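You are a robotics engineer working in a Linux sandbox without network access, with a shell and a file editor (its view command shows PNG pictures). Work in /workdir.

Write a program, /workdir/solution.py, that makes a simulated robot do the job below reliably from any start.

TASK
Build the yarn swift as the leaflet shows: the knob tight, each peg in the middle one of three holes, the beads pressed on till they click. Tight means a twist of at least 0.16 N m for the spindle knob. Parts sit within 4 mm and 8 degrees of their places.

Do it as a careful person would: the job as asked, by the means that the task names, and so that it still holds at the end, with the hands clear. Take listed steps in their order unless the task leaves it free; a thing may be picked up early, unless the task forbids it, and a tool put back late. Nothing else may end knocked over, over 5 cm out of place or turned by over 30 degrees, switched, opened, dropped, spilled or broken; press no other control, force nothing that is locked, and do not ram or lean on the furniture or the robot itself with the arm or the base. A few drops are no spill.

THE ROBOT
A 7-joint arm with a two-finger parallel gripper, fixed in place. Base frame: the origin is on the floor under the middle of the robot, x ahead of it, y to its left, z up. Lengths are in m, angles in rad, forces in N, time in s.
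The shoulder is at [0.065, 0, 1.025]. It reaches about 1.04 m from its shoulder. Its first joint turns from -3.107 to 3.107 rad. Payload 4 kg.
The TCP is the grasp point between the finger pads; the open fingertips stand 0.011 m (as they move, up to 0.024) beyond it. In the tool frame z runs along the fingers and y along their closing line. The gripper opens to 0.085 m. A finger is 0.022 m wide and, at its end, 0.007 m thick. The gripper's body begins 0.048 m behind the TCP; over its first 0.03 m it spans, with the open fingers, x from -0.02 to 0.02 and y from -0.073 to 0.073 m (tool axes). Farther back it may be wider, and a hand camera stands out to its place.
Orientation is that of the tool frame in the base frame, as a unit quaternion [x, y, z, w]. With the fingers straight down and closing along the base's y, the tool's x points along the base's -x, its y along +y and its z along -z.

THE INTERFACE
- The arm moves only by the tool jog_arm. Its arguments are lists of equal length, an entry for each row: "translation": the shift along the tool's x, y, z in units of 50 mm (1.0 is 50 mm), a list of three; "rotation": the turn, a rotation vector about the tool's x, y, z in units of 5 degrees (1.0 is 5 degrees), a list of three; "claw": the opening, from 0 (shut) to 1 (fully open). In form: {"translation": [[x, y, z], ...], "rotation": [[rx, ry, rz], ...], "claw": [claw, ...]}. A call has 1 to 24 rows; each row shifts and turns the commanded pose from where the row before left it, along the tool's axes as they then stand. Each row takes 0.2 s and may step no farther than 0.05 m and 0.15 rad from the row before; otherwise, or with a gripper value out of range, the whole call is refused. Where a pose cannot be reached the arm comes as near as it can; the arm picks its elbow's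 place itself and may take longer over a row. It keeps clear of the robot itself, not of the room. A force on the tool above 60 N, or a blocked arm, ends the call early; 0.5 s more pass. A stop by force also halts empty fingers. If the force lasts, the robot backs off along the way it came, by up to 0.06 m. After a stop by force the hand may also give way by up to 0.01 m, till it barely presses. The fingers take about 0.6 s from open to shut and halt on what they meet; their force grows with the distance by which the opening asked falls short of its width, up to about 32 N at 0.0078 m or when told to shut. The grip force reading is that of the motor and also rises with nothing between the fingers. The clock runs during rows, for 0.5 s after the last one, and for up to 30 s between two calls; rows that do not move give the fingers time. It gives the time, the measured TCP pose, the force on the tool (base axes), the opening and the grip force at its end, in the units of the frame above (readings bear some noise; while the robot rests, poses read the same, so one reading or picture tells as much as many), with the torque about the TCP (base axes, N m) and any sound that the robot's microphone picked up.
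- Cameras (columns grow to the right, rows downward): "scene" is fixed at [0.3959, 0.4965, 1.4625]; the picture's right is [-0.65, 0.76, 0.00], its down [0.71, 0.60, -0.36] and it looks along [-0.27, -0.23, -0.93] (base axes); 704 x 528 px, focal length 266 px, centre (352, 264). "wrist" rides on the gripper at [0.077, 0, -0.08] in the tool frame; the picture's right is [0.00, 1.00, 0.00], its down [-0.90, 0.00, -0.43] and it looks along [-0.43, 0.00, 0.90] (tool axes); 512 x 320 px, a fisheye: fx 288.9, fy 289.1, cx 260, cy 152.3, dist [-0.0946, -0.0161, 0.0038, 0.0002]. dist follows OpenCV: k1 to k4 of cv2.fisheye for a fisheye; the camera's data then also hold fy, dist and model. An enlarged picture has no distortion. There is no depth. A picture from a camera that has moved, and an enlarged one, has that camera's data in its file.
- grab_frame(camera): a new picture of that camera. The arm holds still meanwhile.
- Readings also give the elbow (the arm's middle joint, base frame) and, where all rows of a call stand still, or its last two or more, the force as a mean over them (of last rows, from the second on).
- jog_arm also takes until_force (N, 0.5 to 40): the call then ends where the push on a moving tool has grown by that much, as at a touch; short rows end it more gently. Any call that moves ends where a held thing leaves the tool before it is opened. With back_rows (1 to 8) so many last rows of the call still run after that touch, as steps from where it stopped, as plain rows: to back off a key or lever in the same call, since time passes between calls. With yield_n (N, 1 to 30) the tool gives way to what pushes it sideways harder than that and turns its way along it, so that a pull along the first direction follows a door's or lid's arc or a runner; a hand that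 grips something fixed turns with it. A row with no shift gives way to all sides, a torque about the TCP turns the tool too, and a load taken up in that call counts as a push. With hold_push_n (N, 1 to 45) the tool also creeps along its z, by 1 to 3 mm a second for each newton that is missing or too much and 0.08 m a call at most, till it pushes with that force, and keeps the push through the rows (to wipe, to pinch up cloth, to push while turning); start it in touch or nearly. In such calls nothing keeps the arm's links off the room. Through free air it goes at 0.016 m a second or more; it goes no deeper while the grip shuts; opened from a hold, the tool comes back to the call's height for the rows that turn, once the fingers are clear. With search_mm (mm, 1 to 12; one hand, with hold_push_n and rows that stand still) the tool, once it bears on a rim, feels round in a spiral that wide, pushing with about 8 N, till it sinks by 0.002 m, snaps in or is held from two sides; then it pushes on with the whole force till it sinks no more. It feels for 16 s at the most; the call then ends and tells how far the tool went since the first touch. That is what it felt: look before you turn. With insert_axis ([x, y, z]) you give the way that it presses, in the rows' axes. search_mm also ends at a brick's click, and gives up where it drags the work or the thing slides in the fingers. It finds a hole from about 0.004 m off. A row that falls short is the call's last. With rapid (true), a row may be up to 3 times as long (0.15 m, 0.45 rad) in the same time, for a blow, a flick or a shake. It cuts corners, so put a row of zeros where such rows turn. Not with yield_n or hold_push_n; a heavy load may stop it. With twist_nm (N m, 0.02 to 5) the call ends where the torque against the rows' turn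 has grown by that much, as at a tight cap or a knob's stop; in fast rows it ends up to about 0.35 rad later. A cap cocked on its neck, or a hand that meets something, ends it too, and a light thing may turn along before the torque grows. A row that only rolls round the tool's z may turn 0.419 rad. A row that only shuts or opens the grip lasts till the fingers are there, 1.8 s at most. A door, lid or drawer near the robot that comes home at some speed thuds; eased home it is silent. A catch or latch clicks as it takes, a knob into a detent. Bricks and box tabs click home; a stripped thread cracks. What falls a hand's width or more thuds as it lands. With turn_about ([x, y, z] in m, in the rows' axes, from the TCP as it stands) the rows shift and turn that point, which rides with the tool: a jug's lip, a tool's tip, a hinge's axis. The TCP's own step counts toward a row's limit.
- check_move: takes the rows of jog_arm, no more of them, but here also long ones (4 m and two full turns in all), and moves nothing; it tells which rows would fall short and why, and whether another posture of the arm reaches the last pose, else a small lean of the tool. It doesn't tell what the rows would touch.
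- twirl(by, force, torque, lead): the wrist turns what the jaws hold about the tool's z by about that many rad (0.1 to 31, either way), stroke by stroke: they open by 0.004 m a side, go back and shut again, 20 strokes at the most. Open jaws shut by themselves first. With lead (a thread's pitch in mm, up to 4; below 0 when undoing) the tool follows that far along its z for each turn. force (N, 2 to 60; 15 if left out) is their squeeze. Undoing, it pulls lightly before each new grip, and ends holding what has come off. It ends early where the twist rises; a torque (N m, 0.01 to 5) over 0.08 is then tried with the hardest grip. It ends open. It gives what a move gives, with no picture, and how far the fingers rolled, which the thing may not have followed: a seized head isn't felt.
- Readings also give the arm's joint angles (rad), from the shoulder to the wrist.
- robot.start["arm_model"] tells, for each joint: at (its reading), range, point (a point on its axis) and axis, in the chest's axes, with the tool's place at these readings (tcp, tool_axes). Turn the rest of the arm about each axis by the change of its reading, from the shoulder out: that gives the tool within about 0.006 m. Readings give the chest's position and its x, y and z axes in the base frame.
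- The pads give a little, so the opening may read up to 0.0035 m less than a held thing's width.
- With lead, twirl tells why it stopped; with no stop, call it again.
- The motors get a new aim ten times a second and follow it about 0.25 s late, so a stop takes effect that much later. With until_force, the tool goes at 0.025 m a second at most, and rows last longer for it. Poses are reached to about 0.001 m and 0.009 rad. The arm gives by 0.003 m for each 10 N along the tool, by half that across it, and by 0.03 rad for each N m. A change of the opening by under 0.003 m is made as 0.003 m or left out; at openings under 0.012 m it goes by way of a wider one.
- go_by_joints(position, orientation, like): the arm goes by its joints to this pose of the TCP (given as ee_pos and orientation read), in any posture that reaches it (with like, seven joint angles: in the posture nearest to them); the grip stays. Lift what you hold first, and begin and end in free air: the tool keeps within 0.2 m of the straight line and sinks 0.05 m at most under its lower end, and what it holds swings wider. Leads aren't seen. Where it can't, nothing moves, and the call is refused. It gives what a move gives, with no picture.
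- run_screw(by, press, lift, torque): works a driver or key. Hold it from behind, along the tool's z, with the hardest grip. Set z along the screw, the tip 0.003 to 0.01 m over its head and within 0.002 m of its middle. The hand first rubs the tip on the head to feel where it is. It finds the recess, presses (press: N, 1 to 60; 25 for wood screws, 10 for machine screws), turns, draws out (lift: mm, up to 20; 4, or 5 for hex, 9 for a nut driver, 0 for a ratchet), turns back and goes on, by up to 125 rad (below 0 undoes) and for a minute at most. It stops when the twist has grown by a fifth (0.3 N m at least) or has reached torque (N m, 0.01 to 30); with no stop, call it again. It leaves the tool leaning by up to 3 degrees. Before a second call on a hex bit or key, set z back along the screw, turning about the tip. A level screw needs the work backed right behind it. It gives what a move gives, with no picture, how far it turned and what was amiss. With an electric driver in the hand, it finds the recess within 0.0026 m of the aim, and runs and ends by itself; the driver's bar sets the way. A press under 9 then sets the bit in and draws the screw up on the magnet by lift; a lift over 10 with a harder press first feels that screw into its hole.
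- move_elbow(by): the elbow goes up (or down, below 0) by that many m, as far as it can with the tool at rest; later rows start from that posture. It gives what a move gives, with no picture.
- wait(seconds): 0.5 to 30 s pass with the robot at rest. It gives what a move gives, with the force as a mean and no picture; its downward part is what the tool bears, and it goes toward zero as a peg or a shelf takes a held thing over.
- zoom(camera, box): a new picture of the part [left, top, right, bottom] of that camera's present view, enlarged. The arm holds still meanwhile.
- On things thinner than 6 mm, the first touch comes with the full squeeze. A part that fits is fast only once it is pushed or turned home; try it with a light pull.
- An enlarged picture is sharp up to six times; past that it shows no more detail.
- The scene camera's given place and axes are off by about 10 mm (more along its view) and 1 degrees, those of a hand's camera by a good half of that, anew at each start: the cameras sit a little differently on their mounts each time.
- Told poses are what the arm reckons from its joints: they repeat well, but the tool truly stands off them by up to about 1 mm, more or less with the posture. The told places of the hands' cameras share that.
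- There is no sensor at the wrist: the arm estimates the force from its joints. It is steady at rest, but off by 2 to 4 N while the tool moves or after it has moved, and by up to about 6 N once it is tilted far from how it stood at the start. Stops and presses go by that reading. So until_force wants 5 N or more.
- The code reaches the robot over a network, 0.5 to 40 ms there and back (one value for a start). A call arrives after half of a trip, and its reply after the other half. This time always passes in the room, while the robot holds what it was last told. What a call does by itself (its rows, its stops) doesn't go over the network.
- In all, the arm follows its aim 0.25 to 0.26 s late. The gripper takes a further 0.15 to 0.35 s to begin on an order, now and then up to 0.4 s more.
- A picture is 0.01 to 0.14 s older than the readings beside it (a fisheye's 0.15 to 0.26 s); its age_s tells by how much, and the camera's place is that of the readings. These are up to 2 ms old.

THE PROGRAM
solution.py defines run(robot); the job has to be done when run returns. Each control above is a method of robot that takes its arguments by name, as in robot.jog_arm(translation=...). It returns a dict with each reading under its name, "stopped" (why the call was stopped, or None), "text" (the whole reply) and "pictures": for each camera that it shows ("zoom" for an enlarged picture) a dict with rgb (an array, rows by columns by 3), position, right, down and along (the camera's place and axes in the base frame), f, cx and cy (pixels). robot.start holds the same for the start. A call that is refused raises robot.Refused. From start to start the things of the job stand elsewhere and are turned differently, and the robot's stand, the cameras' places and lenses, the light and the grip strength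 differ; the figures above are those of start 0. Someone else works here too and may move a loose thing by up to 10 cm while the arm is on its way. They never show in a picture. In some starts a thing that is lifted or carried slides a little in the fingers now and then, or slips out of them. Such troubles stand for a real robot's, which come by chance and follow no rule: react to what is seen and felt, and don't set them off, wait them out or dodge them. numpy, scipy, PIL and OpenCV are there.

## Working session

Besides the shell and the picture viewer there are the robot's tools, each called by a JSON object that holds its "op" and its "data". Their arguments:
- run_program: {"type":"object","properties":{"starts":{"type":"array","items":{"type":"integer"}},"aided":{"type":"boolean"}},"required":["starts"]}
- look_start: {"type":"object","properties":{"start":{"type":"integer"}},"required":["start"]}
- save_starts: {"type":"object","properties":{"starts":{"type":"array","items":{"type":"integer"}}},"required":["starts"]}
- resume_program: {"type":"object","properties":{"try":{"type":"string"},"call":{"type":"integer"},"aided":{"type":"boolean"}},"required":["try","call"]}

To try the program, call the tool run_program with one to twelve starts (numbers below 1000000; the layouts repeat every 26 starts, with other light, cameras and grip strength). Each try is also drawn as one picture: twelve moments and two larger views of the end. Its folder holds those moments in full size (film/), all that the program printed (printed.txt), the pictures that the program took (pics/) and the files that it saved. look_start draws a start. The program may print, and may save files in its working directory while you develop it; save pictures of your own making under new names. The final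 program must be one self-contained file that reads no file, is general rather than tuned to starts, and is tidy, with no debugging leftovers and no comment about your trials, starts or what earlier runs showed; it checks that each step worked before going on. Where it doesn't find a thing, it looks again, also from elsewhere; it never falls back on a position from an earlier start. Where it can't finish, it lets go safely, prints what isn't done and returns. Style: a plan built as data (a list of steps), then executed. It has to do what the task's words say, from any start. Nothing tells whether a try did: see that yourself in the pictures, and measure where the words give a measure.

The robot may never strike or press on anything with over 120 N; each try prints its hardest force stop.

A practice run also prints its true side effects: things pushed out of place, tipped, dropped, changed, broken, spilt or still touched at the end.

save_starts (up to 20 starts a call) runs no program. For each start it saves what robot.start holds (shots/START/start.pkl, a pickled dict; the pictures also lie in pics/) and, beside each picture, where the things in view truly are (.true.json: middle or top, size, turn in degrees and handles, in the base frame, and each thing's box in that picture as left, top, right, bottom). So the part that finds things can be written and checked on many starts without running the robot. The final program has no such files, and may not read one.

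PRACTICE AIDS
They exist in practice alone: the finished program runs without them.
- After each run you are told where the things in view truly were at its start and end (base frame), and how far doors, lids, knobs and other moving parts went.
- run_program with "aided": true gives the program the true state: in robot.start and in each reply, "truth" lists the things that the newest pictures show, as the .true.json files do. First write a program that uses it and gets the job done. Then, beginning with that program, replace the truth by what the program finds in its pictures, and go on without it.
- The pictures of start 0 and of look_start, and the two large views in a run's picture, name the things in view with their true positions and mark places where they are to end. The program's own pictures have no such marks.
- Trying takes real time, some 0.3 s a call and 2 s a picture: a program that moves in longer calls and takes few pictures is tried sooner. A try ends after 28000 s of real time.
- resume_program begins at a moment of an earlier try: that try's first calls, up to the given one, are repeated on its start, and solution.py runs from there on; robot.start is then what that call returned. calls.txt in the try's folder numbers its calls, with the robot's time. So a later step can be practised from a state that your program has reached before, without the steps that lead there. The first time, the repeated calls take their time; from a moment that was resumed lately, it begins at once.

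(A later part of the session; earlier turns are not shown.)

```bash
cd /workdir && cat dev/p3.py dev/p4.py
```

```text
# ---------------------------------------------------------------- the hand

SHOULDER = np.array([0.06, 0.0, 1.025])
WRIST_TO_TCP = 0.3095
WRIST_REACH = (0.29, 0.712)     # from the shoulder, short of the folded and the stretched arm
MAST = np.array([-0.055, 0.16, 0.0])    # the robot's own, which the elbow may meet on a swing to the left
FULL_OPENING = 0.085
PAD_HALF_WIDTH = 0.011


def attitude(yaw, lean):
    """Tool axes with the camera on the side yaw and the fingers leaning out that way."""
    out = heading(yaw)
    x = np.cos(lean) * out + np.sin(lean) * UP
    z = np.sin(lean) * out - np.cos(lean) * UP
    return np.column_stack([x, np.cross(z, x), z])


def yaw_and_lean(axes):
    return np.arctan2(axes[0, 1], -axes[1, 1]), np.arctan2(axes[2, 0], -axes[2, 2])


def bearing(p):
    return np.arctan2(p[1] - SHOULDER[1], p[0] - SHOULDER[0])


def radius(p):
    return norm(flat(p - SHOULDER))


def wrist(tool):
    return tool.p - WRIST_TO_TCP * tool.R[:, 2]


def stretch(tool):
    return norm(wrist(tool) - SHOULDER)


def overreach(tool):
    """How far the wrist would lie outside its working range."""
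    return max(0.0, stretch(tool) - WRIST_REACH[1], WRIST_REACH[0] - stretch(tool))


def twist(tool):
    """About how far the last joint would stand from the middle of its range."""
    return abs(wrap(yaw_and_lean(tool.R)[0] - bearing(tool.p)))


def fingertip(opening):
    """How far the fingertips stand beyond the TCP; the fingers swing on parallel links."""
    return np.sqrt(0.05715 ** 2 - (0.0366 - (FULL_OPENING - opening) / 2) ** 2) - 0.0331


def finger_balls(opening):
    """Balls (x, y, z, radius) that cover the fingers, in the tool's frame."""
    tip, y = fingertip(opening), opening / 2
    balls = [(x, y + 0.0036, tip - back, 0.0045) for x in (-0.0075, 0, 0.0075) for back in np.arange(4, 40, 6) * MM]
    for x in (-0.006, 0.006):
        balls += [(x, y + 0.011, tip - 0.026, 0.008), (x, y + 0.014, tip - 0.038, 0.011),
                  (x, y + 0.02, tip - 0.052, 0.013), (x, 0.039 + y / 2, -0.052, 0.015), (x, 0.052, -0.072, 0.016)]
    balls = np.array(balls)
    return np.vstack([balls, balls * (1, -1, 1, 1)])


BODY_BALLS = np.array([(0, y, -0.066, 0.021) for y in (-0.03, -0.01, 0.01, 0.03)]
                      + [(0, 0, -back, 0.046) for back in np.arange(0.115, 0.33, 0.03)]
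                      + [(0.08, 0, -0.095, 0.028), (0.055, 0, -0.115, 0.025), (0.06, 0, -0.16, 0.04)])


def hand_balls(opening):
    return np.vstack([finger_balls(opening), BODY_BALLS])


def room(solids, tools, balls):
    """The least distance between these solids and these balls, for each pose of the tool."""
    centres = np.array([tool.out(balls[:, :3]) for tool in tools])
    return np.minimum((distance_to(solids, centres) - balls[:, 3]).min(1), 1.0)


def straight(start, goal, step=0.03):
    shift, rotation = goal.p - start.p, turn_between(start.R, goal.R)
    count = int(np.ceil(max(norm(shift) / step, norm(rotation) / 0.12, 1)))
    return [Pose(start.p + k * shift, start.R @ turn(k * rotation)) for k in np.arange(1, count + 1) / count]


def swing(start, goal, last_joint):
    """The poses of a swing round the shoulder that keeps the last joint in its range."""
    def polar(tool, near):
        yaw, lean = yaw_and_lean(tool.R)
        angle = bearing(tool.p)
        return np.array([radius(tool.p), angle, tool.p[2], near + wrap(yaw - angle - near), lean])

    begin = polar(start, last_joint)
    change = polar(goal, 0.0) - begin
    length = norm(change[:3] * (1, max(begin[0], begin[0] + change[0]), 1))
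    count = int(np.ceil(max(length / 0.03, np.hypot(change[1] + change[3], change[4]) / 0.11, 1)))
    return [Pose(at_height(SHOULDER + r * heading(angle), z), attitude(angle + roll, lean))
            for r, angle, z, roll, lean in begin + np.arange(1, count + 1)[:, None] / count * change]


def within_reach(tool, farthest=1.0):
    """The pose, drawn toward the shoulder till the arm reaches it."""
    inward = -heading(bearing(tool.p))
    tool = tool + max(0.0, radius(tool.p) - farthest) * inward
    while stretch(tool) > WRIST_REACH[1] and radius(tool.p) > 0.35:
        tool = tool + 0.005 * inward
    return tool


class Hand:
    """Moves the tool and keeps its latest readings."""

    def __init__(self, robot):
        self.robot = robot
        self.opening = FULL_OPENING
        self.holding = 0.0      # the width of what the fingers hold
        self.heard = ""
        self.note(robot.start)
        self.aim = self.pose    # the commanded pose, from which the tool gives way under a load

    def note(self, reply):
        self.reply = reply
        self.pose = Pose(np.array(reply["ee_pos"], float), Rotation.from_quat(reply["orientation"]).as_matrix())
        self.last_joint = reply["joint angles"][6]
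        self.force = np.array(reply["ft_force"], float)
        self.width = reply["width"]
        self.heard += str(reply.get("heard", ""))
        if reply.get("stopped"):
            self.aim = self.pose
        if self.width < self.holding - 0.007:
            self.holding = 0.0
            raise Trouble("the part slipped out of the fingers")
        return not reply.get("stopped")

    def follow(self, path, still=0, **guard):
        """Runs through these poses, a row each. False if the move was stopped."""
        path = [self.aim, *path]
        path += path[-1:] * still
        for first in range(0, len(path) - 1, 24):
            poses = path[first:first + 25]
            rows = [a.inverse() @ b for a, b in zip(poses, poses[1:])]
            self.aim = poses[-1]
            if not self.note(self.robot.jog_arm(
                    translation=[(s.p / 0.05).tolist() for s in rows],
                    rotation=[(turn_between(np.eye(3), s.R) / (5 * DEG)).tolist() for s in rows],
                    claw=[float(self.opening / FULL_OPENING)] * len(rows), **guard)):
                return False
        return True

    def line(self, goal, step=0.03, **options):
        return self.follow(straight(self.aim, goal, step), **options)

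    def shift(self, by, step=0.03, **options):
        return self.line(self.aim + by, step, **options)

    def settle(self, goal, point=np.zeros(3), within=0.45 * MM):
        """Brings a point that rides with the tool to where goal puts it, as nearly as the joints allow."""
        for attempt in range(7):
            miss = goal.out(point) - self.pose.out(point)
            askew = norm(turn_between(self.pose.R, goal.R))
            if norm(flat(miss)) < within + attempt * 0.05 * MM and abs(miss[2]) < 1.5 * MM and askew < 0.013:
                return
            target = self.aim + miss * (0.7 if norm(miss) < 1.5 * MM else 1)
            if askew > 0.01:
                target = self.aim @ self.pose.inverse() @ goal
            if not self.line(target, 0.005, still=2, until_force=14):
                break
        if norm(goal.out(point) - self.pose.out(point)) > 3 * MM:
            raise Trouble("the hand doesn't get to its place")

    def shun_mast(self):
        """Swivels the elbow to the right, round the line from shoulder to wrist, if the arm is near the mast."""
        elbow, end = np.array(self.reply["elbow"]), wrist(self.pose)
        upper_arm, forearm = (norm(flat(np.linspace(elbow, to, 15) - MAST)).min() for to in (SHOULDER, end))
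        line, right = (end - SHOULDER) / stretch(self.pose), heading(bearing(end) - np.pi / 2)
        swivel = np.arctan2((elbow - SHOULDER) @ right, (elbow - SHOULDER) @ np.cross(right, line))
        if (upper_arm > 0.155 and forearm > 0.115) or swivel > 0.8:
            return
        angles = np.array(self.reply["joint angles"])
        elbow, tool = self.posture(angles)
        goal = SHOULDER + turn(line * max(0.3, 0.25 - swivel)) @ (elbow - SHOULDER)

        def misses(angles):
            new_elbow, new_tool = self.posture(angles)
            return np.concatenate([new_tool.p - tool.p, turn_between(tool.R, new_tool.R), 0.1 * (new_elbow - goal)])

        like = least_squares(misses, angles, x_scale=0.1).x
        with suppress(self.robot.Refused):
            self.note(self.robot.go_by_joints(position=self.reply["ee_pos"], orientation=self.reply["orientation"],
                                              like=like.tolist()))
            self.aim = self.pose

    def posture(self, angles):
        """The elbow's place and the tool's pose at these joint angles."""
        model = {name: np.array(value) for name, value in self.robot.start["arm_model"].items()}
        links = [Pose(np.array(self.reply["chest position"]))]
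        for point, axis, by in zip(model["point"], model["axis"], angles - model["at"]):
            links.append(links[-1] @ Pose(point, turn(by * axis)) @ Pose(-point))
        return links[3].out(model["point"][3]), links[-1] @ Pose(model["tcp"], model["tool_axes"].T)

    def set_opening(self, opening):
        self.opening = float(np.clip(opening, 0, FULL_OPENING))
        self.holding = 0.0
        self.follow([], still=1)

    def rest(self, seconds=0.5):
        self.note(self.robot.wait(seconds=seconds))


class Eye:
    """Takes pictures with the hand camera, whose true mount on the hand is found by calibration."""

    def __init__(self, hand):
        self.hand = hand
        self.lens = hand.robot.start["pictures"]["wrist"]
        told = hand.pose.inverse() @ told_pose(self.lens)
        self.axes = Pose(np.zeros(3), told.R)
        self.mount = self.axes.inverse() @ told

    def camera(self, tool):
        return tool @ self.axes @ self.mount

    def tool_for(self, target, yaw, lean, distance, aside=(0, 0)):
        """The tool's pose that has target at this distance before the camera, off its axis by aside."""
        tool = Pose(np.zeros(3), attitude(yaw, lean))
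        return tool + (target - self.camera(tool).out([*aside, distance]))

    def view(self, picture, tool, camera):
        balls = np.vstack([finger_balls(self.hand.width), BODY_BALLS[:4]])
        balls[:, :3] = tool.out(balls[:, :3])
        return View(picture, camera, balls)

    def foresee(self, tool):
        """A view from this pose, good for asking what it would show."""
        return self.view(self.lens, tool, self.camera(tool))

    def taken(self, picture):
        return self.view(picture, self.hand.pose, Pose(self.hand.pose.p, told_pose(picture).R) @ self.mount)

    def wide(self):
        self.hand.rest()
        return self.taken(self.hand.robot.grab_frame(camera="wrist")["pictures"]["wrist"])

    def look(self, points, margin=0.01):
        """An enlarged picture of these points and what lies within margin of them."""
        self.hand.rest()
        around = (np.reshape(points, (-1, 1, 3)) + margin * heading(np.arange(8) * np.pi / 4)).reshape(-1, 3)
        uv = self.foresee(self.hand.pose).pixels(around)
        size = np.array(self.lens["rgb"].shape[1::-1], float)
        low, high = np.clip(uv.min(0), 0, size), np.clip(uv.max(0), 0, size)
        half = np.clip((high - low).max() / 2, 40, size[1] / 2)
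        middle = np.clip((low + high) / 2, half, size - half)
        box = [*(middle - half).tolist(), *(middle + half).tolist()]
        return self.taken(self.hand.robot.zoom(camera="wrist", box=box)["pictures"]["zoom"])

    def calibrate(self, sightings):
        """Fits the mount to (camera, point) pairs: one point of known height, as each view placed it."""
        frames = [camera @ self.mount.inverse() for camera, _ in sightings]
        seen = np.array([camera.into(point) for camera, point in sightings])
        rough = np.median([point for _, point in sightings], 0)

        def mount(x):
            return self.mount @ Pose(x[:3] * MM, turn(x[3:6] * MM))

        def misses(x):
            point = at_height(rough[:2] + x[6:] * MM, TABLE + DISC.size[2] * MM)
            rays = np.array([(frame @ mount(x)).into(point) for frame in frames])
            return (rays - seen * rays[:, 2:] / seen[:, 2:])[:, :2] / MM

        x = least_squares(lambda x: np.append(misses(x), x[:6] / 50), np.zeros(8), loss="soft_l1", f_scale=0.3).x
        if np.percentile(norm(misses(x)), 75) > 0.8:
            raise Trouble("the views of the calibration don't agree")
        self.mount = mount(x)


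# ---------------------------------------------------------------- the table

CELL = 0.002
GRID = np.stack(np.meshgrid(np.arange(-0.95, 1.1, CELL), np.arange(-1.0, 1.0, CELL), [TABLE + 0.006]), -1)[:, :, 0]


def grown(mask, by):
    size = 2 * int(round(by / CELL)) + 1
    return cv2.dilate(mask.astype(np.uint8), cv2.getStructuringElement(cv2.MORPH_ELLIPSE, (size, size))) > 0


def shrunk(mask, by):
    return ~grown(~mask, by)


def patches(mask, least):
    """The connected parts of a mask that cover at least this area."""
    count, labels, stats, _ = cv2.connectedComponentsWithStats(mask.astype(np.uint8), connectivity=4)
    return [labels == k for k in range(1, count) if stats[k, cv2.CC_STAT_AREA] * CELL ** 2 >= least]


@dataclass(frozen=True)
class Blob:
    pose: Pose          # its middle, with x along its length
    length: float
    breadth: float
    colour: np.ndarray


class Map:
    """A picture laid out on the plane of the table."""

    def __init__(self, view, reach=0.42):
        self.view = view
        column, row = np.round((view.camera.p - GRID[0, 0])[:2] / CELL).astype(int)
        cells = int(reach / CELL)
        self.window = np.s_[max(row - cells, 0):row + cells, max(column - cells, 0):column + cells]
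        self.points = GRID[self.window]
        pixels = view.pixels(self.points)
        rgb = cv2.blur(sample(view.rgb, pixels).astype(np.float32), (2, 2)) + 4
        self.seen = (sample(view.unhidden(), pixels) > 0) & (view.camera.into(self.points)[..., 2] > 0)
        blueness = np.log(rgb[..., 2] / rgb[..., :2].max(-1))
        bluish = self.seen & (blueness > 0.04)
        if not bluish.any():
            raise Trouble("the table isn't in view")
        self.bare = self.seen & (blueness > 0.3 * np.median(blueness[bluish]))
        self.colours = rgb / np.median(rgb[bluish].mean(-1))

    def beneath(self, point):
        """Whether the camera looks down steeply enough on this point."""
        return norm(flat(point - self.view.camera.p)) < 0.9 * (self.view.camera.p[2] - TABLE)

    def cover(self, solids):
        """The cells that these solids hide."""
        eye = self.view.camera.p
        mask = np.zeros(self.seen.shape, np.uint8)
        for solid in solids:
            rays = solid.surface() - eye
            cast = eye + rays * (self.points[0, 0, 2] - eye[2]) / np.minimum(rays[:, 2:], -0.02)
            cells = np.round((cast - self.points[0, 0])[:, :2] / CELL).astype(np.int32)
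            cv2.fillConvexPoly(mask, cv2.convexHull(cells), 1)
        return mask > 0

    def blobs(self, solids):
        """What lies on the table besides these solids."""
        known = grown(self.cover(solids), 0.004)
        strange = grown(shrunk(self.seen & ~self.bare & ~known, CELL), CELL)
        for patch in patches(strange, 1.2e-4):
            rim = grown(patch, 0.006) & ~grown(patch, CELL) & self.seen & ~known
            if patch.sum() * CELL ** 2 < 0.035 and rim.any() and self.bare[rim].mean() > 0.6:
                middle, sides, angle = cv2.minAreaRect(self.points[patch][:, :2].astype(np.float32))
                yaw = angle * DEG + (sides[1] > sides[0]) * np.pi / 2
                yield Blob(upright(at_height(middle, TABLE), yaw), max(sides) + CELL, min(sides) + CELL,
                           np.median(self.colours[patch], 0))

    def paper_edge(self):
        """Points where a large bright sheet borders on the bare table."""
        bright = self.seen & ~self.bare & (self.colours[..., 1] > 1.15)
        sheets = [grown(patch, 0.004) & self.bare for patch in patches(grown(bright, CELL), 0.022)]
        return self.points[np.any([np.zeros_like(bright), *sheets], 0)]


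def leaflet_solids(edge):
    """The leaning leaflet, from points on its border, most of which lie along its foot."""
    if len(edge) < 100:
        return []

    def best_line(yaw):
        depth = edge @ heading(yaw)
        counts, bounds = np.histogram(depth, np.arange(depth.min(), depth.max() + 0.016, 0.008))
        return counts.max(), yaw, bounds[counts.argmax()] + 0.004

    _, yaw, depth = max(best_line(yaw) for yaw in bearing(edge.mean(0)) + np.arange(-50, 50, 0.5) * DEG)
    foot = upright(at_height(depth * heading(yaw), TABLE), yaw)
    along = foot.into(edge)
    ends = np.percentile(along[np.abs(along[:, 0]) < 0.006, 1], [1, 99])
    board = Pose(np.array([0, ends.mean(), 0]), turn([0, -60 * DEG, 0])) @ Pose(np.array([0.15, 0, -0.06]))
    return [Solid(foot @ board, np.array([0.16, max(np.ptp(ends) / 2, 0.44 - np.ptp(ends) / 2) + 0.01, 0.06]))]


def guesses(kind, blob):
    """The poses in which a part of this kind could make this blob, or a blob of which this is a part."""
    length, breadth, height = np.array(kind.size) * MM
    along = blob.pose.R[:, 0]
    if not kind.colour(blob.colour):
        return []
    if kind is PEG:
        if not (0.06 < blob.length < 0.125 and blob.breadth < 0.024):
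            return []
        return [lying(kind, blob.pose.p + way * (blob.length / 2 - height), way) for way in (along, -along)]
    if length > 2 * breadth:
        if not (0.15 < blob.length < 1.1 * length and 0.8 < blob.breadth / breadth < 1.9):
            return []
        return [blob.pose + way * (blob.length - length) / 2 for way in (along, -along)]
    if not (0.75 < blob.length / length < 1.2 + 0.8 * height / length and blob.breadth > 0.4 * breadth):
        return []
    turns = np.linspace(0, kind.period, int(kind.period / (11 * DEG)), endpoint=False) if kind.period else [0]
    return [upright(blob.pose.p, blob.pose.yaw + by) for by in turns]


def lying(kind, foot, way):
    """The pose of a round part on its side, with its x axis down and its top toward way."""
    return Pose(at_height(foot, TABLE + kind.size[1] / 2 * MM), np.column_stack([-UP, np.cross(way, -UP), way]))


def sight(view, kind, pose, reach, others=()):
    """Fits a part that rests in this pose but for a level shift and a turn about the vertical."""
    turns = kind.period > 0 or pose.tilt > 0.5
    match = view.match(kind, pose, reach, others, give=(5, 5, 3, 0, 0, 8 * turns))
    ray = match.pose.out(kind.size[2] * MM * UP) - view.camera.p
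    return replace(match, pose=match.pose + ray * (pose.p[2] - match.pose.p[2]) / ray[2])


class Scene:
    """What is known to stand on the table."""

    def __init__(self, eye):
        self.eye = eye
        self.things = []
        self.held = None
        self.leaflet = []
        self.paper_edge = np.zeros((0, 3))
        self.table = np.zeros(GRID.shape[:2], bool)

    def of(self, kind):
        return [thing for thing in self.things if thing.kind is kind]

    def loose(self, *kinds):
        return [t for t in self.things if t.kind in (kinds or KINDS) and not t.fitted and t is not self.held]

    def missing(self):
        return [kind for kind in KINDS if len(self.of(kind)) < kind.count]

    def forget(self, thing):
        self.things = [other for other in self.things if other is not thing]

    def solids(self, *but):
        return self.leaflet + [s for thing in self.things if thing not in (self.held, *but) for s in thing.solids()]

    def notice(self, charting=False):
        """Looks round: forgets the loose things that are gone from their places and finds the new ones."""
        chart = Map(self.eye.wide())
        if charting:
            self.table[chart.window] |= chart.bare
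            self.paper_edge = np.vstack([self.paper_edge, chart.paper_edge()])
            self.leaflet = leaflet_solids(self.paper_edge)
        for thing in self.loose():
            place = shrunk(chart.cover(thing.solids()), 0.004)
            open_to_view = place & chart.seen & ~grown(chart.cover(self.solids(thing)), 0.004)
            if open_to_view.sum() > max(12, 0.3 * place.sum()) and chart.bare[open_to_view].mean() > 0.45:
                self.forget(thing)
        for blob in chart.blobs(self.solids()):
            if chart.beneath(blob.pose.p):
                self.identify(blob)
        for rack in self.of(RACK):
            if PEG in self.missing() and chart.beneath(rack.pose.p):
                self.count_pegs(rack)

    def identify(self, blob):
        open_kinds = [kind for kind in KINDS if sum(thing.fitted for thing in self.of(kind)) < kind.count]
        trials = [(kind, pose) for kind in open_kinds for pose in guesses(kind, blob)]
        if trials:
            ends = blob.pose.out([(way * (blob.length - blob.breadth) / 2, 0, 0.01) for way in (-1, 1)])
            view = self.eye.look(ends, blob.breadth / 2 + 0.025)
            self.add(*max(((kind, sight(view, kind, pose, 0.016, self.solids())) for kind, pose in trials),
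                          key=lambda trial: trial[1].quality))

    def count_pegs(self, rack):
        view = self.eye.look([rack.pose.p, rack.pose.p + 0.106 * UP], 0.05)
        for hole in rack.pose.out(RACK_HOLES):
            if all(norm(flat(peg.pose.p - hole)) > 0.02 for peg in self.of(PEG)):
                self.add(PEG, sight(view, PEG, Pose(hole), 0.004, self.solids()))

    def add(self, kind, match):
        if match.quality >= 0.5 and match.count >= 25:
            for earlier in self.loose(kind):
                if kind.count == 1 or norm(earlier.pose.p - match.pose.p) < kind.size[1] * MM:
                    self.forget(earlier)
            self.things.append(Thing(kind, match.pose))
```

```bash
cd /workdir && cat dev/p5.py dev/dbg.py
```

```text
# ---------------------------------------------------------------- planning

CRUISE = TABLE + 0.135      # nothing loose stands this high
FINGER_PLAY = 0.011         # the fingers open this much wider than a part
PEG_RADIUS = 0.140          # the middle one of an arm's three holes
ARM_HEIGHT = 0.062
ANY_LEAN = (25, 35, 15, 50)
SURVEY = [(0.44, 25, by) for by in (-45, -15, 15, 45)] + [(0.62, 40, by) for by in (45, 15, -15, -45)]
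SECOND_LOOKS = [(0.56, 30, by) for by in (-60, -30, 0, 30, 60)] + [(0.38, 20, by) for by in (30, 0, -30)]
CALIBRATION = [(0, 25, 0.28, (0, 0)), (0, 25, 0.15, (0, 0)), (0, 25, 0.17, (0.07, -0.02)),
               (0, 25, 0.17, (-0.07, -0.02)), (0, 42, 0.17, (0, 0)), (65, 20, 0.17, (0, 0)), (130, 8, 0.18, (0, 0)),
               (0, 3, 0.17, (0, 0.02)), (-65, 20, 0.17, (0, 0)), (-130, 8, 0.18, (0, 0))]


def grip(kind, lean):
    """The tool's pose in the frame of a part that it holds with the fingers leaning this much from its axis."""
    axes = attitude(0, lean)
    inset = min(PAD_HALF_WIDTH, 0.002 / max(np.tan(lean), 1e-3))
    deeper = kind.width / 2 - 7 if lean > 70 * DEG else 0
    corner = np.array([kind.grip[0] + deeper, 0, kind.grip[1]]) * MM - (inset, 0, 0)
    return Pose(corner - axes @ (-PAD_HALF_WIDTH, 0, fingertip(kind.width * MM)), axes)


def spun(pose, period):
    """The poses that look like this one."""
    if pose.tilt > 0.5:
        return [pose]
    period = period or 15 * DEG
    return [pose @ upright(np.zeros(3), by) for by in np.arange(round(2 * np.pi / period)) * period]


def awkwardness(tools, clearance):
    """A cost for working in these poses with this much room; infinite where it can't be done."""
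    if clearance < 0.002 or twist(tools[0]) > 136 * DEG or any(overreach(tool) > 0 for tool in tools):
        return np.inf
    return (twist(tools[0]) / (60 * DEG)) ** 2 + (max(0.0, 0.014 - clearance) / 0.004) ** 2


@dataclass(frozen=True)
class Pick:
    cost: float
    part: Pose          # the part's pose, turned so that its y axis lies along the closing line
    tool: Pose
    way_out: np.ndarray


def plan_pick(thing, leans, solids, extra=lambda tool, hold: 0.0):
    """The handiest way to take a thing, or None. extra(tool, hold) adds to the cost."""
    kind = thing.kind
    balls = hand_balls(kind.width * MM + FINGER_PLAY)
    solids = [s for s in solids if s.distance(thing.pose.p) < 0.35]
    carried = np.column_stack([Thing(kind, Pose(np.zeros(3))).surface(), np.zeros(len(thing.surface()))])
    picks = []
    for rank, lean in enumerate(np.array(leans if thing.pose.tilt < 0.5 else [75]) * DEG):
        hold = grip(kind, lean).inverse()
        for part in spun(thing.pose, kind.period):
            tool = part @ hold.inverse()
            for way_out in [0.06 * UP] + [-0.09 * tool.R[:, 2]] * bool(30 * DEG < lean < 70 * DEG):
                shifts = [k * way_out for k in (0, 0.25, 0.5, 0.75, 1)] + [way_out + k * UP for k in (0.03, 0.06, 0.1)]
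                tools = [tool + shift for shift in shifts]
                if np.isfinite(awkwardness(tools[:5], 1.0)):
                    above = [s for s in solids if s.pose.p[2] > thing.top[2]]
                    clearance = min(room(solids, tools, balls).min(),
                                    room(above, [part + shift for shift in shifts], carried).min())
                    cost = 0.7 * rank + (way_out[2] != 0.06) + awkwardness(tools[:5], clearance) + extra(tool, hold)
                    picks.append(Pick(cost, part, tool, way_out))
    return min((pick for pick in picks if np.isfinite(pick.cost)), key=lambda pick: pick.cost, default=None)


def plan_seat(kind, hold, seat, rise, solids, square=False):
    """The handiest turn of a part that is lowered by rise into seat, and its cost.

    With square, the fingers had best close along or across the seat's x: aslant, they set the cross turning.
    """
    balls = hand_balls(kind.width * MM + FINGER_PLAY)
    solids = [s for s in solids if s.distance(seat.p) < 0.35]
    options = []
    for part in spun(seat, kind.period if kind is not KNOB else 0):
        tools = [(part + k * rise * UP) @ hold.inverse() for k in (0, 0.5, 1)]
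        if np.isfinite(awkwardness(tools, 1.0)):
            aslant = square * np.sin(2 * (part.yaw - seat.yaw)) ** 2
            options.append((awkwardness(tools, room(solids, tools, balls).min()) + 4 * aslant, part))
    return min(options, key=lambda option: option[0], default=(np.inf, None))


def swift_at(cross):
    """The things of a finished swift whose pale arm has this yaw."""
    ends = [cross.p + PEG_RADIUS * heading(cross.yaw + k * np.pi / 2) for k in range(4)]
    return ([Thing(BASE, cross)]
            + [Thing(DARK_ARM, upright(cross.p + ARM_HEIGHT * UP, cross.yaw + by)) for by in (0, np.pi / 2)]
            + [Thing(kind, Pose(end + z * UP)) for end in ends for kind, z in ((PEG, 0.068), (DISC, 0.084), (BEAD, 0.16))])


def plan_swift(scene):
    """Where the swift is to stand and how its cross is to lie: within reach and clear of what stays."""
    base, small = scene.of(BASE)[0], scene.loose(BEARING, WASHER, COLLAR, KNOB, DISC, BEAD)
    lasting = scene.solids(base, *small)
    tall = scene.solids(base, *small, *scene.loose(PALE_ARM, DARK_ARM))
    shifts = [np.zeros(3)] + [far * heading(k * np.pi / 8) for far in (0.015, 0.03, 0.043, 0.07) for k in range(16)]
    options = []
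    for shift in shifts:
        spot = base.pose.p + shift
        rim = spot + 0.076 * heading(np.arange(24) * np.pi / 12) + 0.004 * UP
        if shift.any() and distance_to(lasting, rim).min() < 0.006:
            continue
        cost = 3 * shift.any() + 30 * norm(shift) + 20 * (norm(shift) > 0.05)
        cost += sum(norm(thing.pose.p - spot) < 0.105 for thing in small) * shift.any()
        cost += 3000 * overreach(upright(spot + 0.112 * UP) @ grip(KNOB, 0))
        for yaw in bearing(spot) - np.arange(0, 90, 5) * DEG:
            cross = upright(spot, yaw)
            clearance = distance_to(tall, np.vstack([arm.surface() for arm in swift_at(cross)[1:3]])).min()
            beside = np.abs(cross.into(np.array([thing.pose.p for thing in small]))[:, :2])
            covered = ((beside.min(1) < 0.055) & (beside.max(1) < 0.24)).sum()
            options.append((cost + covered + (max(0.0, 0.04 - clearance) / 0.008) ** 2
                            + 3 * (wrap(yaw - bearing(spot) + np.pi / 4)) ** 2, cross))
    return min(options, key=lambda option: option[0])[1]


def plan_turn(cross, angle, solids):
    """The handiest grip on an end of the cross for turning it by this angle."""
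    balls = hand_balls(CROSS.width * MM + FINGER_PLAY)

    def cost(tool):
        tools = [about(cross.p, k * angle) @ tool + rise * UP for k in (0, 0.5, 1) for rise in (0, 0.03, 0.06)]
        return awkwardness(tools, room(solids, tools, balls).min())

    arms = spun(cross + ARM_HEIGHT * UP, CROSS.period)
    tool = min((arm @ grip(CROSS, lean * DEG) for arm in arms for lean in (25, 40)), key=cost)
    if not np.isfinite(cost(tool)):
        raise Trouble("the fingers can't get at the cross")
    return tool


def plan_spot(scene, thing, solids):
    """The nearest free place on the table where a thing is easy to take again."""
    spots = GRID[::8, ::8][shrunk(grown(scene.table, 0.004), 0.06)[::8, ::8]]
    spots = spots[(radius(spots) > 0.42) & (radius(spots) < 0.68)]
    gaps = np.minimum(distance_to(solids, spots), distance_to(solids, spots + 0.07 * UP) - 0.03)
    costs = norm(spots - thing.pose.p) + 20 * np.maximum(0, thing.kind.size[0] / 2 * MM + 0.04 - gaps)
    if not len(spots) or gaps[costs.argmin()] < thing.kind.size[0] / 2 * MM + 0.012:
        raise Trouble("there is no free place on the table")
    return upright(at_height(spots[costs.argmin()], TABLE), thing.pose.yaw)


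def plan_route(hand, goal, balls, solids):
    """A clear way for the tool: straight there if that is short, else up, round the shoulder and down."""
    start = hand.pose
    ends = room(solids, [start, goal], balls)
    lowest = [(tool.out(balls[:, :3])[:, 2] - balls[:, 3]).min() for tool in (start, goal)]
    if min(lowest) > CRUISE or norm(flat(goal.p - start.p)) < 0.08:
        path = swing(start, goal, hand.last_joint)
        if room(solids, path, balls).min() > np.clip(ends.min() - 0.002, 0.004, 0.015):
            return path
    level = max(tool.p[2] + max(0.0, CRUISE - low) for tool, low in zip((start, goal), lowest))
    routes = []
    for farthest in (1.0, 0.68, 0.58, 0.48):
        for z in level + np.arange(5) * 0.03:
            a, b = (within_reach(Pose(at_height(tool.p, z), tool.R), farthest) for tool in (start, goal))
            rise, fall = (highest_above(tool, z) for tool in (start, goal))
            legs = (straight(start, rise, 0.015) + straight(rise, a), swing(a, b, hand.last_joint),
                    straight(b, fall) + straight(fall, goal, 0.015))
            needs = (np.clip(ends[0] - 0.002, -0.01, 0.005), 0.02, np.clip(ends[1] - 0.002, -0.01, 0.005))
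            spare = min(room(solids, leg, balls).min() - need for leg, need in zip(legs, needs))
            routes.append((spare, sum(legs, [])))
            if spare > 0:
                return routes[-1][1]
    spare, route = max(routes, key=lambda option: option[0])
    if spare < -0.006:
        raise Trouble("there is no clear way")
    return route


def highest_above(tool, z):
    """The pose raised toward this height as far as the arm reaches."""
    while z > tool.p[2] and stretch(Pose(at_height(tool.p, z), tool.R)) > WRIST_REACH[1] + 0.008:
        z -= 0.005
    return Pose(at_height(tool.p, z), tool.R)



# ---- dev only
import pickle as _pk, os as _os
np.set_printoptions(precision=2, suppress=True, linewidth=170)
_LOG = {'n': 0, 'verbose': False}
_m = View.match
def _match(self, kind, pose, reach, others=(), give=(5,5,0,0,0,0), yaws=(0,), axes=np.eye(3)):
    r = _m(self, kind, pose, reach, others, give, yaws, axes)
    if not hasattr(self, 'no'):
        _LOG['n'] += 1; self.no = _LOG['n']; self.calls = []; self.over = self.rgb.copy()
    pl = lambda q: (q.p, q.R)
    self.calls.append(dict(kind=kind.name, pose=pl(pose), reach=reach, others=[(pl(s.pose), s.half, s.round) for s in others], give=give, yaws=yaws, axes=axes, out=pl(r.pose), q=r.quality))
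    if _LOG.get('save', True):
        P, _ = self.outline(kind, r.pose, others)
        for u in (self.pixels(r.pose.out(P)) if len(P) else []):
            cv2.circle(self.over, tuple(np.round(u).astype(int).tolist()), 1, (255, 0, 255) if r.quality > .5 else (255, 255, 0), -1)
        im = self.over.copy(); cv2.putText(im, str(self.no), (4, 20), 0, .7, (0, 255, 0), 2)
        cv2.imwrite('v%03d.jpg' % self.no, im[..., ::-1])
        _pk.dump(dict(picture={k: v for k, v in self.picture.items() if k != 'rgb'}, png=cv2.imencode('.png', self.rgb)[1], camera=pl(self.camera), fingers=self.fingers, calls=self.calls), open('v%03d.pkl' % self.no, 'wb'))
    if not _LOG.get('quiet'):
        print('   v%d %s q%.2f n%d at' % (self.no, kind.name, r.quality, r.count), (r.pose.p - TABLE*UP) / MM, 'd', (r.pose.p - pose.p) / MM, 'rot', Rotation.from_matrix(r.pose.R @ pose.R.T).as_rotvec() / DEG)
    return r
View.match = _match
_n = Hand.note
def _note(self, reply):
    ok = _n(self, reply)
    extra = {k: v for k, v in reply.items() if k not in ('truth','pictures','text','stopped','time_s','ee_pos','orientation','ft_force','moment','width','grip_force','joint angles','elbow','chest position','chest axes','arm_model','mean force','stops so far') and not k.startswith(('joints allow','stopped in','taken','hardest press'))}
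    if _LOG['verbose'] or not ok or extra:
        print('   t%.1f' % reply['time_s'], (self.pose.p - TABLE*UP) / MM, 'F', self.force, 'w%.1f' % (self.width / MM), 'el', (np.array(reply['elbow'])*1000).astype(int), 'q', np.round(reply['joint angles'], 1), (reply['stopped'] or '')[:70], extra or '')
    return ok
Hand.note = _note
def tru(robot, name, r=None):
    return [t for t in (r or robot.start)['truth'] if t['name'] == name]
def report(robot, *names):
    T = robot.grab_frame(camera='scene')['truth']
    for t in T:
        if t['name'] in names: print('   TRUE', t['name'], t['centre'], t['foot_top_z'], 'yaw', t['yaw'], 'tilt', t['tilt'])
_TRUTH = []
_n2 = Hand.note
def _note2(self, reply):
    for t in reply.get('truth', []) or []:
        _TRUTH[:] = [u for u in _TRUTH if not (u['name'] == t['name'] and norm(np.subtract(u['centre'], t['centre'])) < .005)] + [t]
    return _n2(self, reply)
Hand.note = _note2
_co = Builder.carry_out
def _carry(self, step):
    print('== %s  t=%.0f' % (step.title, self.hand.reply['time_s']))
    r = _co(self, step)
    if step.action is Builder.calibrate:
        print('   mount', self.eye.mount.p / MM, turn_between(np.eye(3), self.eye.mount.R) / MM)
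    if step.action in (Builder.find_parts, Builder.make_room):
        for t in self.scene.things: print('   THING', t.kind.name, t.pose.p / MM, '%.1f' % (t.pose.yaw / DEG))
        _pk.dump([(t.kind.name, t.pose.p, t.pose.R) for t in self.scene.things], open('things_%s.pkl' % step.action.__name__, 'wb'))
    if step.title == _LOG.get('until'): raise Lost('dev stop')
    return r
Builder.carry_out = _carry
_run = run
def run(robot):
    import sys, traceback, io
    class Tee:
        def __init__(s): s.f = open('log.txt', 'w')
        def write(s, x): s.f.write(x); s.f.flush()
        def flush(s): pass
    out, sys.stdout = sys.stdout, Tee()
    try: _run(robot)
    except Exception: traceback.print_exc(file=sys.stdout)
    sys.stdout = out
    L = open('log.txt').read().splitlines()
    print('\n'.join([l[:150] for l in L if not l.startswith(('  ', '==', 'Not done'))][-8:]))
```

```bash
cd /workdir && sed -n 1,330p dev/p6.py
```

```text
# ---------------------------------------------------------------- the work

ATTEMPTS = 8
KNOB_TWIST = 0.3            # N m; well over the 0.16 that count as tight
KNOB_TURNS = 3.5            # a knob that is tight sooner than this sits cocked on its thread
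HARDEST_PRESS = 42.0        # N
SEARCHES = ((10, 2.5), (20, 2.5), (20, 4), (24, 2.5))   # the push (N) and the spiral's width (mm)
SMALL = (BEARING, WASHER, COLLAR, KNOB, DISC, BEAD)


@dataclass(frozen=True)
class Step:
    title: str
    action: Callable
    kind: Kind = None
    depth: float = 0.0      # mm that the part goes down from where it meets its spindle, hole or peg
    end: int = None         # the end of the cross, counted round from the pale arm's; None for the spindle
    finish: Callable = None


class Builder:
    """Carries out the steps of the plan."""

    def __init__(self, robot):
        self.robot = robot
        self.hand = Hand(robot)
        self.eye = Eye(self.hand)
        self.scene = Scene(self.eye)
        self.table_bearing = bearing(self.hand.pose.p)
        self.planned = None     # the pose that the swift is to have, with x along the pale arm
        self.cross = None       # the pose that it has
        self.pegs = {}          # the fitted pegs by their ends of the cross
        self.hold = None        # the held part's pose in the tool's frame
        self.tried = []         # the attitudes of this step's earlier grips

    def carry_out(self, step):
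        self.tried = []
        for attempt in range(1, ATTEMPTS + 1):
            try:
                if self.scene.held and not self.hand.holding:
                    self.look_after_slip()
                return step.action(self, step)
            except Trouble as trouble:
                if isinstance(trouble, Lost) or attempt == ATTEMPTS:
                    raise
                print(f"{step.title}: {trouble}; trying again")

    # Moving about

    @property
    def part(self):
        """The pose of the held part."""
        return self.hand.pose @ self.hold

    def in_hand(self):
        return Thing(self.scene.held.kind, self.part).solids() if self.scene.held else []

    def balls(self):
        balls = hand_balls(max(self.hand.width, self.hand.opening))
        if not self.scene.held:
            return balls
        points = Thing(self.scene.held.kind, self.hold).surface()
        return np.vstack([balls, np.column_stack([points, np.zeros(len(points))])])

    def travel(self, goal):
        """Goes through free air; on the mast's side in short legs, with an eye on the elbow."""
        hand, balls, solids = self.hand, self.balls(), self.scene.solids()
        hand.aim = hand.pose
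        route = plan_route(hand, goal, balls, solids)
        while route:
            count = max(4, next((k for k, tool in enumerate(route) if bearing(wrist(tool)) > 66 * DEG), len(route)))
            leg, route = route[:count], route[count:]
            if not hand.follow(leg):
                hand.shift(0.02 * UP, 0.005)
                raise Trouble("the hand met something on its way")
            if room(solids, [hand.pose], balls)[0] > 0.015:
                hand.shun_mast()
        if norm(hand.pose.p - goal.p) > 0.008 or norm(turn_between(hand.pose.R, goal.R)) > 0.05:
            hand.settle(goal, within=3 * MM)

    def look_from(self, distance, lean, angle, charting=False):
        """Looks down on the table from this distance from the shoulder."""
        self.hand.opening = FULL_OPENING
        camera = at_height(SHOULDER + distance * heading(angle), TABLE + 0.38)
        self.travel(within_reach(self.eye.tool_for(camera, angle, lean * DEG, 0)))
        self.scene.notice(charting)

    def look_over(self, point):
        distance = np.clip(radius(point) - 0.02, 0.36, 0.66)
        self.look_from(distance, np.interp(radius(point), (0.5, 0.85), (25, 45)), bearing(point))

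    def look_after_slip(self):
        self.scene.forget(self.scene.held)
        self.scene.held = None
        self.hand.rest(2)
        self.look_over(self.hand.pose.p)

    # Getting ready

    def find_table(self, step):
        picture = self.robot.start["pictures"]["scene"]
        chart = Map(View(picture, told_pose(picture)), reach=1.2)
        points = chart.points[chart.bare & (np.abs(radius(chart.points) - 0.6) < 0.25)]
        if len(points):
            self.table_bearing = bearing(points.mean(0))

    def survey(self):
        self.scene = Scene(self.eye)
        way = 1 if bearing(self.hand.pose.p) < self.table_bearing else -1
        for distance, lean, by in SURVEY:
            self.look_from(distance, lean, self.table_bearing + way * by * DEG, charting=True)

    def search(self, found):
        """Looks from one place after the other till found() holds."""
        for distance, lean, by in SECOND_LOOKS + SURVEY:
            if found():
                return True
            self.look_from(distance, lean, self.table_bearing + by * DEG)
        return found()

    def calibrate(self, step):
        """Finds how the camera really sits, by viewing a disc from all round."""
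        self.survey()
        if not self.search(lambda: self.scene.of(DISC)):
            raise Lost("no disc is to be seen")
        solids, balls = self.scene.solids(), hand_balls(FULL_OPENING)

        def stands(disc):
            tools = [self.eye.tool_for(disc.top, bearing(disc.top) + by * DEG, lean * DEG, distance, aside)
                     for by, lean, distance, aside in CALIBRATION]
            return [tool for tool, free in zip(tools, room(solids, tools, balls)) if free > 0.022 and not overreach(tool)]

        disc = max(self.scene.of(DISC), key=lambda disc: len(stands(disc)) - abs(radius(disc.top) - 0.58))
        sightings, pose = [], disc.pose
        for tool in stands(disc):
            self.travel(tool)
            view = self.eye.look(disc.top, 0.045)
            match = max((view.match(DISC, pose + rise * UP, 0.025, give=(5, 5, 8, 0, 0, 0))
                         for rise in (0, 0.006, -0.006)), key=lambda match: match.quality)
            if match.quality > 0.6:
                pose = match.pose
                sightings.append((view.camera, Thing(DISC, match.pose).top))
        if len(sightings) < 6:
            raise Trouble("too few views of the disc")
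        self.eye.calibrate(sightings)

    def find_parts(self, step):
        self.survey()
        if not self.search(lambda: not self.scene.missing()):
            raise Lost("not found: " + ", ".join(kind.name for kind in self.scene.missing()))

    def make_room(self, step):
        """Slides the base within reach and takes away the parts over which the cross would stand."""
        if self.scene.held:
            self.put_aside()
        base = self.find(BASE)
        self.planned = self.planned or plan_swift(self.scene)
        shift = flat(self.planned.p - base.pose.p)
        for thing in self.scene.loose(*SMALL):
            sweep = base.pose.p + np.linspace(0, 1, 5)[:, None] * shift
            crowded = norm(shift) > 0.008 and norm(thing.pose.p - sweep).min() < 0.082 + thing.kind.size[0] / 2 * MM
            later = swift_at(self.planned)[:{BEARING: 1, WASHER: 1, COLLAR: 3, KNOB: 3}.get(thing.kind)]
            pick = plan_pick(thing, thing.kind.leans[:2], self.scene.solids(thing, base) + solids_of(later))
            if thing in self.scene.things and (crowded or pick is None or pick.cost > 4 or pick.way_out[:2].any()):
                self.take(thing, ANY_LEAN)
                self.put_aside()
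        if norm(shift) > 0.008:
            self.grasp(base, BASE.leans)
            self.hand.shift(flat(self.planned.p - self.part.p) + 0.0025 * UP, 0.002, still=2)
            self.hand.shift(-0.0025 * UP, still=1)
            self.let_go(upright(at_height(self.part.p, TABLE)), TABLE)
        self.cross = upright(base.pose.p, self.planned.yaw)

    # Taking and putting down

    def obstacles(self, thing):
        return self.scene.solids(thing, *self.scene.of(RACK)[:thing.kind is PEG])

    def find(self, kind):
        """The handiest loose thing of this kind; if none is known, looks under the hand and then all over the table."""
        if not self.scene.loose(kind):
            self.look_over(self.hand.pose.p)
            if not self.search(lambda: self.scene.loose(kind)):
                raise Lost(f"the {kind.name} is nowhere to be seen")

        def cost(thing):
            pick = plan_pick(thing, kind.leans[:2], self.obstacles(thing))
            return (pick.cost if pick else 1000) + radius(thing.pose.p)

        return min(self.scene.loose(kind), key=cost)

    def grasp(self, thing, leans, use=lambda hold: 0.0):
        """Shuts the fingers on a thing and gives the way out. use(hold) is the cost of what is to be done with it."""
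        kind, hand = thing.kind, self.hand

        def plan():
            def extra(tool, hold):
                return use(hold) + 2 * sum(norm(turn_between(tool.R, axes)) < 0.3 for axes in self.tried)

            pick = plan_pick(thing, leans, self.obstacles(thing), extra)
            if pick is None:
                self.uncover(thing)
                raise Trouble(f"the fingers couldn't get at the {kind.name}")
            return pick

        hand.opening = FULL_OPENING
        pick = plan()
        yaw, lean = yaw_and_lean(pick.tool.R)
        self.travel(within_reach(self.eye.tool_for(at_height(thing.pose.p, TABLE), yaw, max(lean, 15 * DEG), 0.32)))
        self.scene.notice()
        if thing not in self.scene.things:
            raise Trouble(f"the {kind.name} has been moved")
        pick = plan()
        self.tried.append(pick.tool.R)
        hand.set_opening(kind.width * MM + FINGER_PLAY)
        self.travel(pick.tool + pick.way_out)
        view = self.eye.look([thing.pose.p, thing.top], min(0.11, kind.size[0] / 2 * MM + 0.02))
        match = sight(view, kind, thing.pose, 0.014, self.scene.solids(thing))
        if match.quality < 0.4:
            self.scene.forget(thing)
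            self.look_over(thing.pose.p)
            raise Trouble(f"the {kind.name} isn't where it was")
        change = match.pose @ thing.pose.inverse()
        thing.pose = match.pose
        self.pinch(kind, change @ pick.tool, pick.way_out)
        self.scene.held, self.hold = thing, hand.pose.inverse() @ change @ pick.part
        self.hold = self.hold + (0, -self.hold.p[1], 0)
        return pick.way_out

    def pinch(self, kind, tool, way_out):
        """Goes in to this pose and shuts the fingers; backs out unless they then hold a part of this kind."""
        hand = self.hand
        hand.settle(tool + 0.7 * way_out, within=1.2 * MM)
        reached = self.approach(tool)
        if reached:
            hand.settle(tool, within=0.8 * MM)
            hand.set_opening(0)
        if not reached or abs(hand.width - kind.width * MM) > 0.003:
            hand.set_opening(kind.width * MM + FINGER_PLAY)
            hand.line(tool + way_out, 0.008)
            raise Trouble(f"the fingers missed the {kind.name}")
        hand.holding = hand.width

    def take(self, thing, leans, use=lambda hold: 0.0):
        way_out = self.grasp(thing, leans, use)
        self.hand.shift(way_out * (1 if way_out[:2].any() else 0.55), 0.006)

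    def uncover(self, thing):
        """Makes room for the fingers round a thing: turns the cross away from it, or takes a neighbour aside."""
        swift = [other for other in self.scene.things if other.fitted]
        rest = self.scene.solids(thing, *swift)
        for angle in np.array([0, 10, -10, 20, -20, 30, -30, 45, -45] if self.crossed() else []) * DEG:
            angle += wrap(self.planned.yaw - self.cross.yaw, np.pi / 2)
            turned = [Thing(other.kind, about(self.cross.p, angle) @ other.pose) for other in swift]
            clear = distance_to(rest, np.vstack([other.surface() for other in turned[1:]])).min() > 0.005
            if abs(angle) > 4 * DEG and clear and plan_pick(thing, thing.kind.leans, rest + solids_of(turned)):
                return self.turn_cross(angle)
        for other in sorted(self.scene.loose(*SMALL), key=lambda other: norm(other.pose.p - thing.pose.p)):
            if other is not thing and distance_to(thing.solids(), other.pose.p) < 0.07:
                if plan_pick(other, ANY_LEAN, self.obstacles(other)):
                    self.take(other, ANY_LEAN)
                    return self.put_aside()
        self.scene.forget(thing)
        self.look_over(thing.pose.p)

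    def approach(self, tool):
        """Goes to this pose with care; False if something is in the way."""
        for _ in range(3):
            before = self.hand.pose.p
            if self.hand.line(tool, 0.004, until_force=9) or norm(self.hand.pose.p - tool.p) < 2.5 * MM:
                return True
            if norm(self.hand.pose.p - before) < 2 * MM:
                break
        return False

    def lower(self, seat, beyond):
        """Lowers the held part till it bears or is this far beyond seat. Gives its height over seat."""
        for _ in range(3):
            before = self.part.p[2]
            way = (self.hand.aim @ self.hold).p[2] - seat.p[2] + beyond
            if way < 0.5 * MM or self.hand.shift(-way * UP, 0.0025, until_force=9) or before - self.part.p[2] < 1.5 * MM:
                break
        return self.part.p[2] - seat.p[2]

    def release(self, kind, clear_of):
        """Opens the fingers round a part of this kind and lifts them over this height."""
        hand = self.hand
        hand.set_opening(kind.width * MM + FINGER_PLAY)
        hand.line(highest_above(hand.pose, max(hand.pose.p[2] + 0.05, clear_of + 0.04)), 0.008)

    def let_go(self, pose, clear_of):
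        """Releases the held part, which then has this pose."""
        thing, self.scene.held = self.scene.held, None
        thing.pose = pose
        self.release(thing.kind, max(clear_of, thing.top[2]))
        return thing

    def put_aside(self):
        thing = self.scene.held
        thing.pose = self.part
        later = solids_of(swift_at(self.planned)) if self.planned else []
        place = plan_spot(self.scene, thing, self.scene.solids() + later)
        seat = plan_seat(thing.kind, self.hold, place, 0.035, self.scene.solids())[1]
        if seat is None:
            raise Trouble(f"the {thing.kind.name} can't be put down")
        self.travel((seat + 0.033 * UP) @ self.hold.inverse())
        self.lower(seat, beyond=0.002)
        self.let_go(Pose(at_height(self.part.p, TABLE), seat.R), TABLE)

    # Keeping track of the swift, whose arms turn at the lightest touch

    def crossed(self):
        return any(arm.fitted for arm in self.scene.of(DARK_ARM))

    def move_swift(self, change):
        """Takes note that the base, with all that is on it, has made this move."""
        for thing in self.scene.things:
            if thing.fitted:
                thing.pose = change @ thing.pose
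        self.cross = change @ self.cross

    def measure_arms(self, view):
        """Finds how the arms have turned about the spindle. False if they don't show."""
        kind, arms = CROSS if self.crossed() else PALE_ARM, self.cross + ARM_HEIGHT * UP
        for yaws in (np.arange(-2, 2.1, 2) * DEG, np.arange(-kind.period / 2, kind.period / 2, 1.5 * DEG)):
            match = view.match(kind, arms, 0.004, self.in_hand(), give=(1, 1, 0, 0, 0, 3), yaws=yaws)
            if match.quality > 0.5:
                break
        if match.quality > 0.35:
            self.move_swift(match.pose @ arms.inverse())
```

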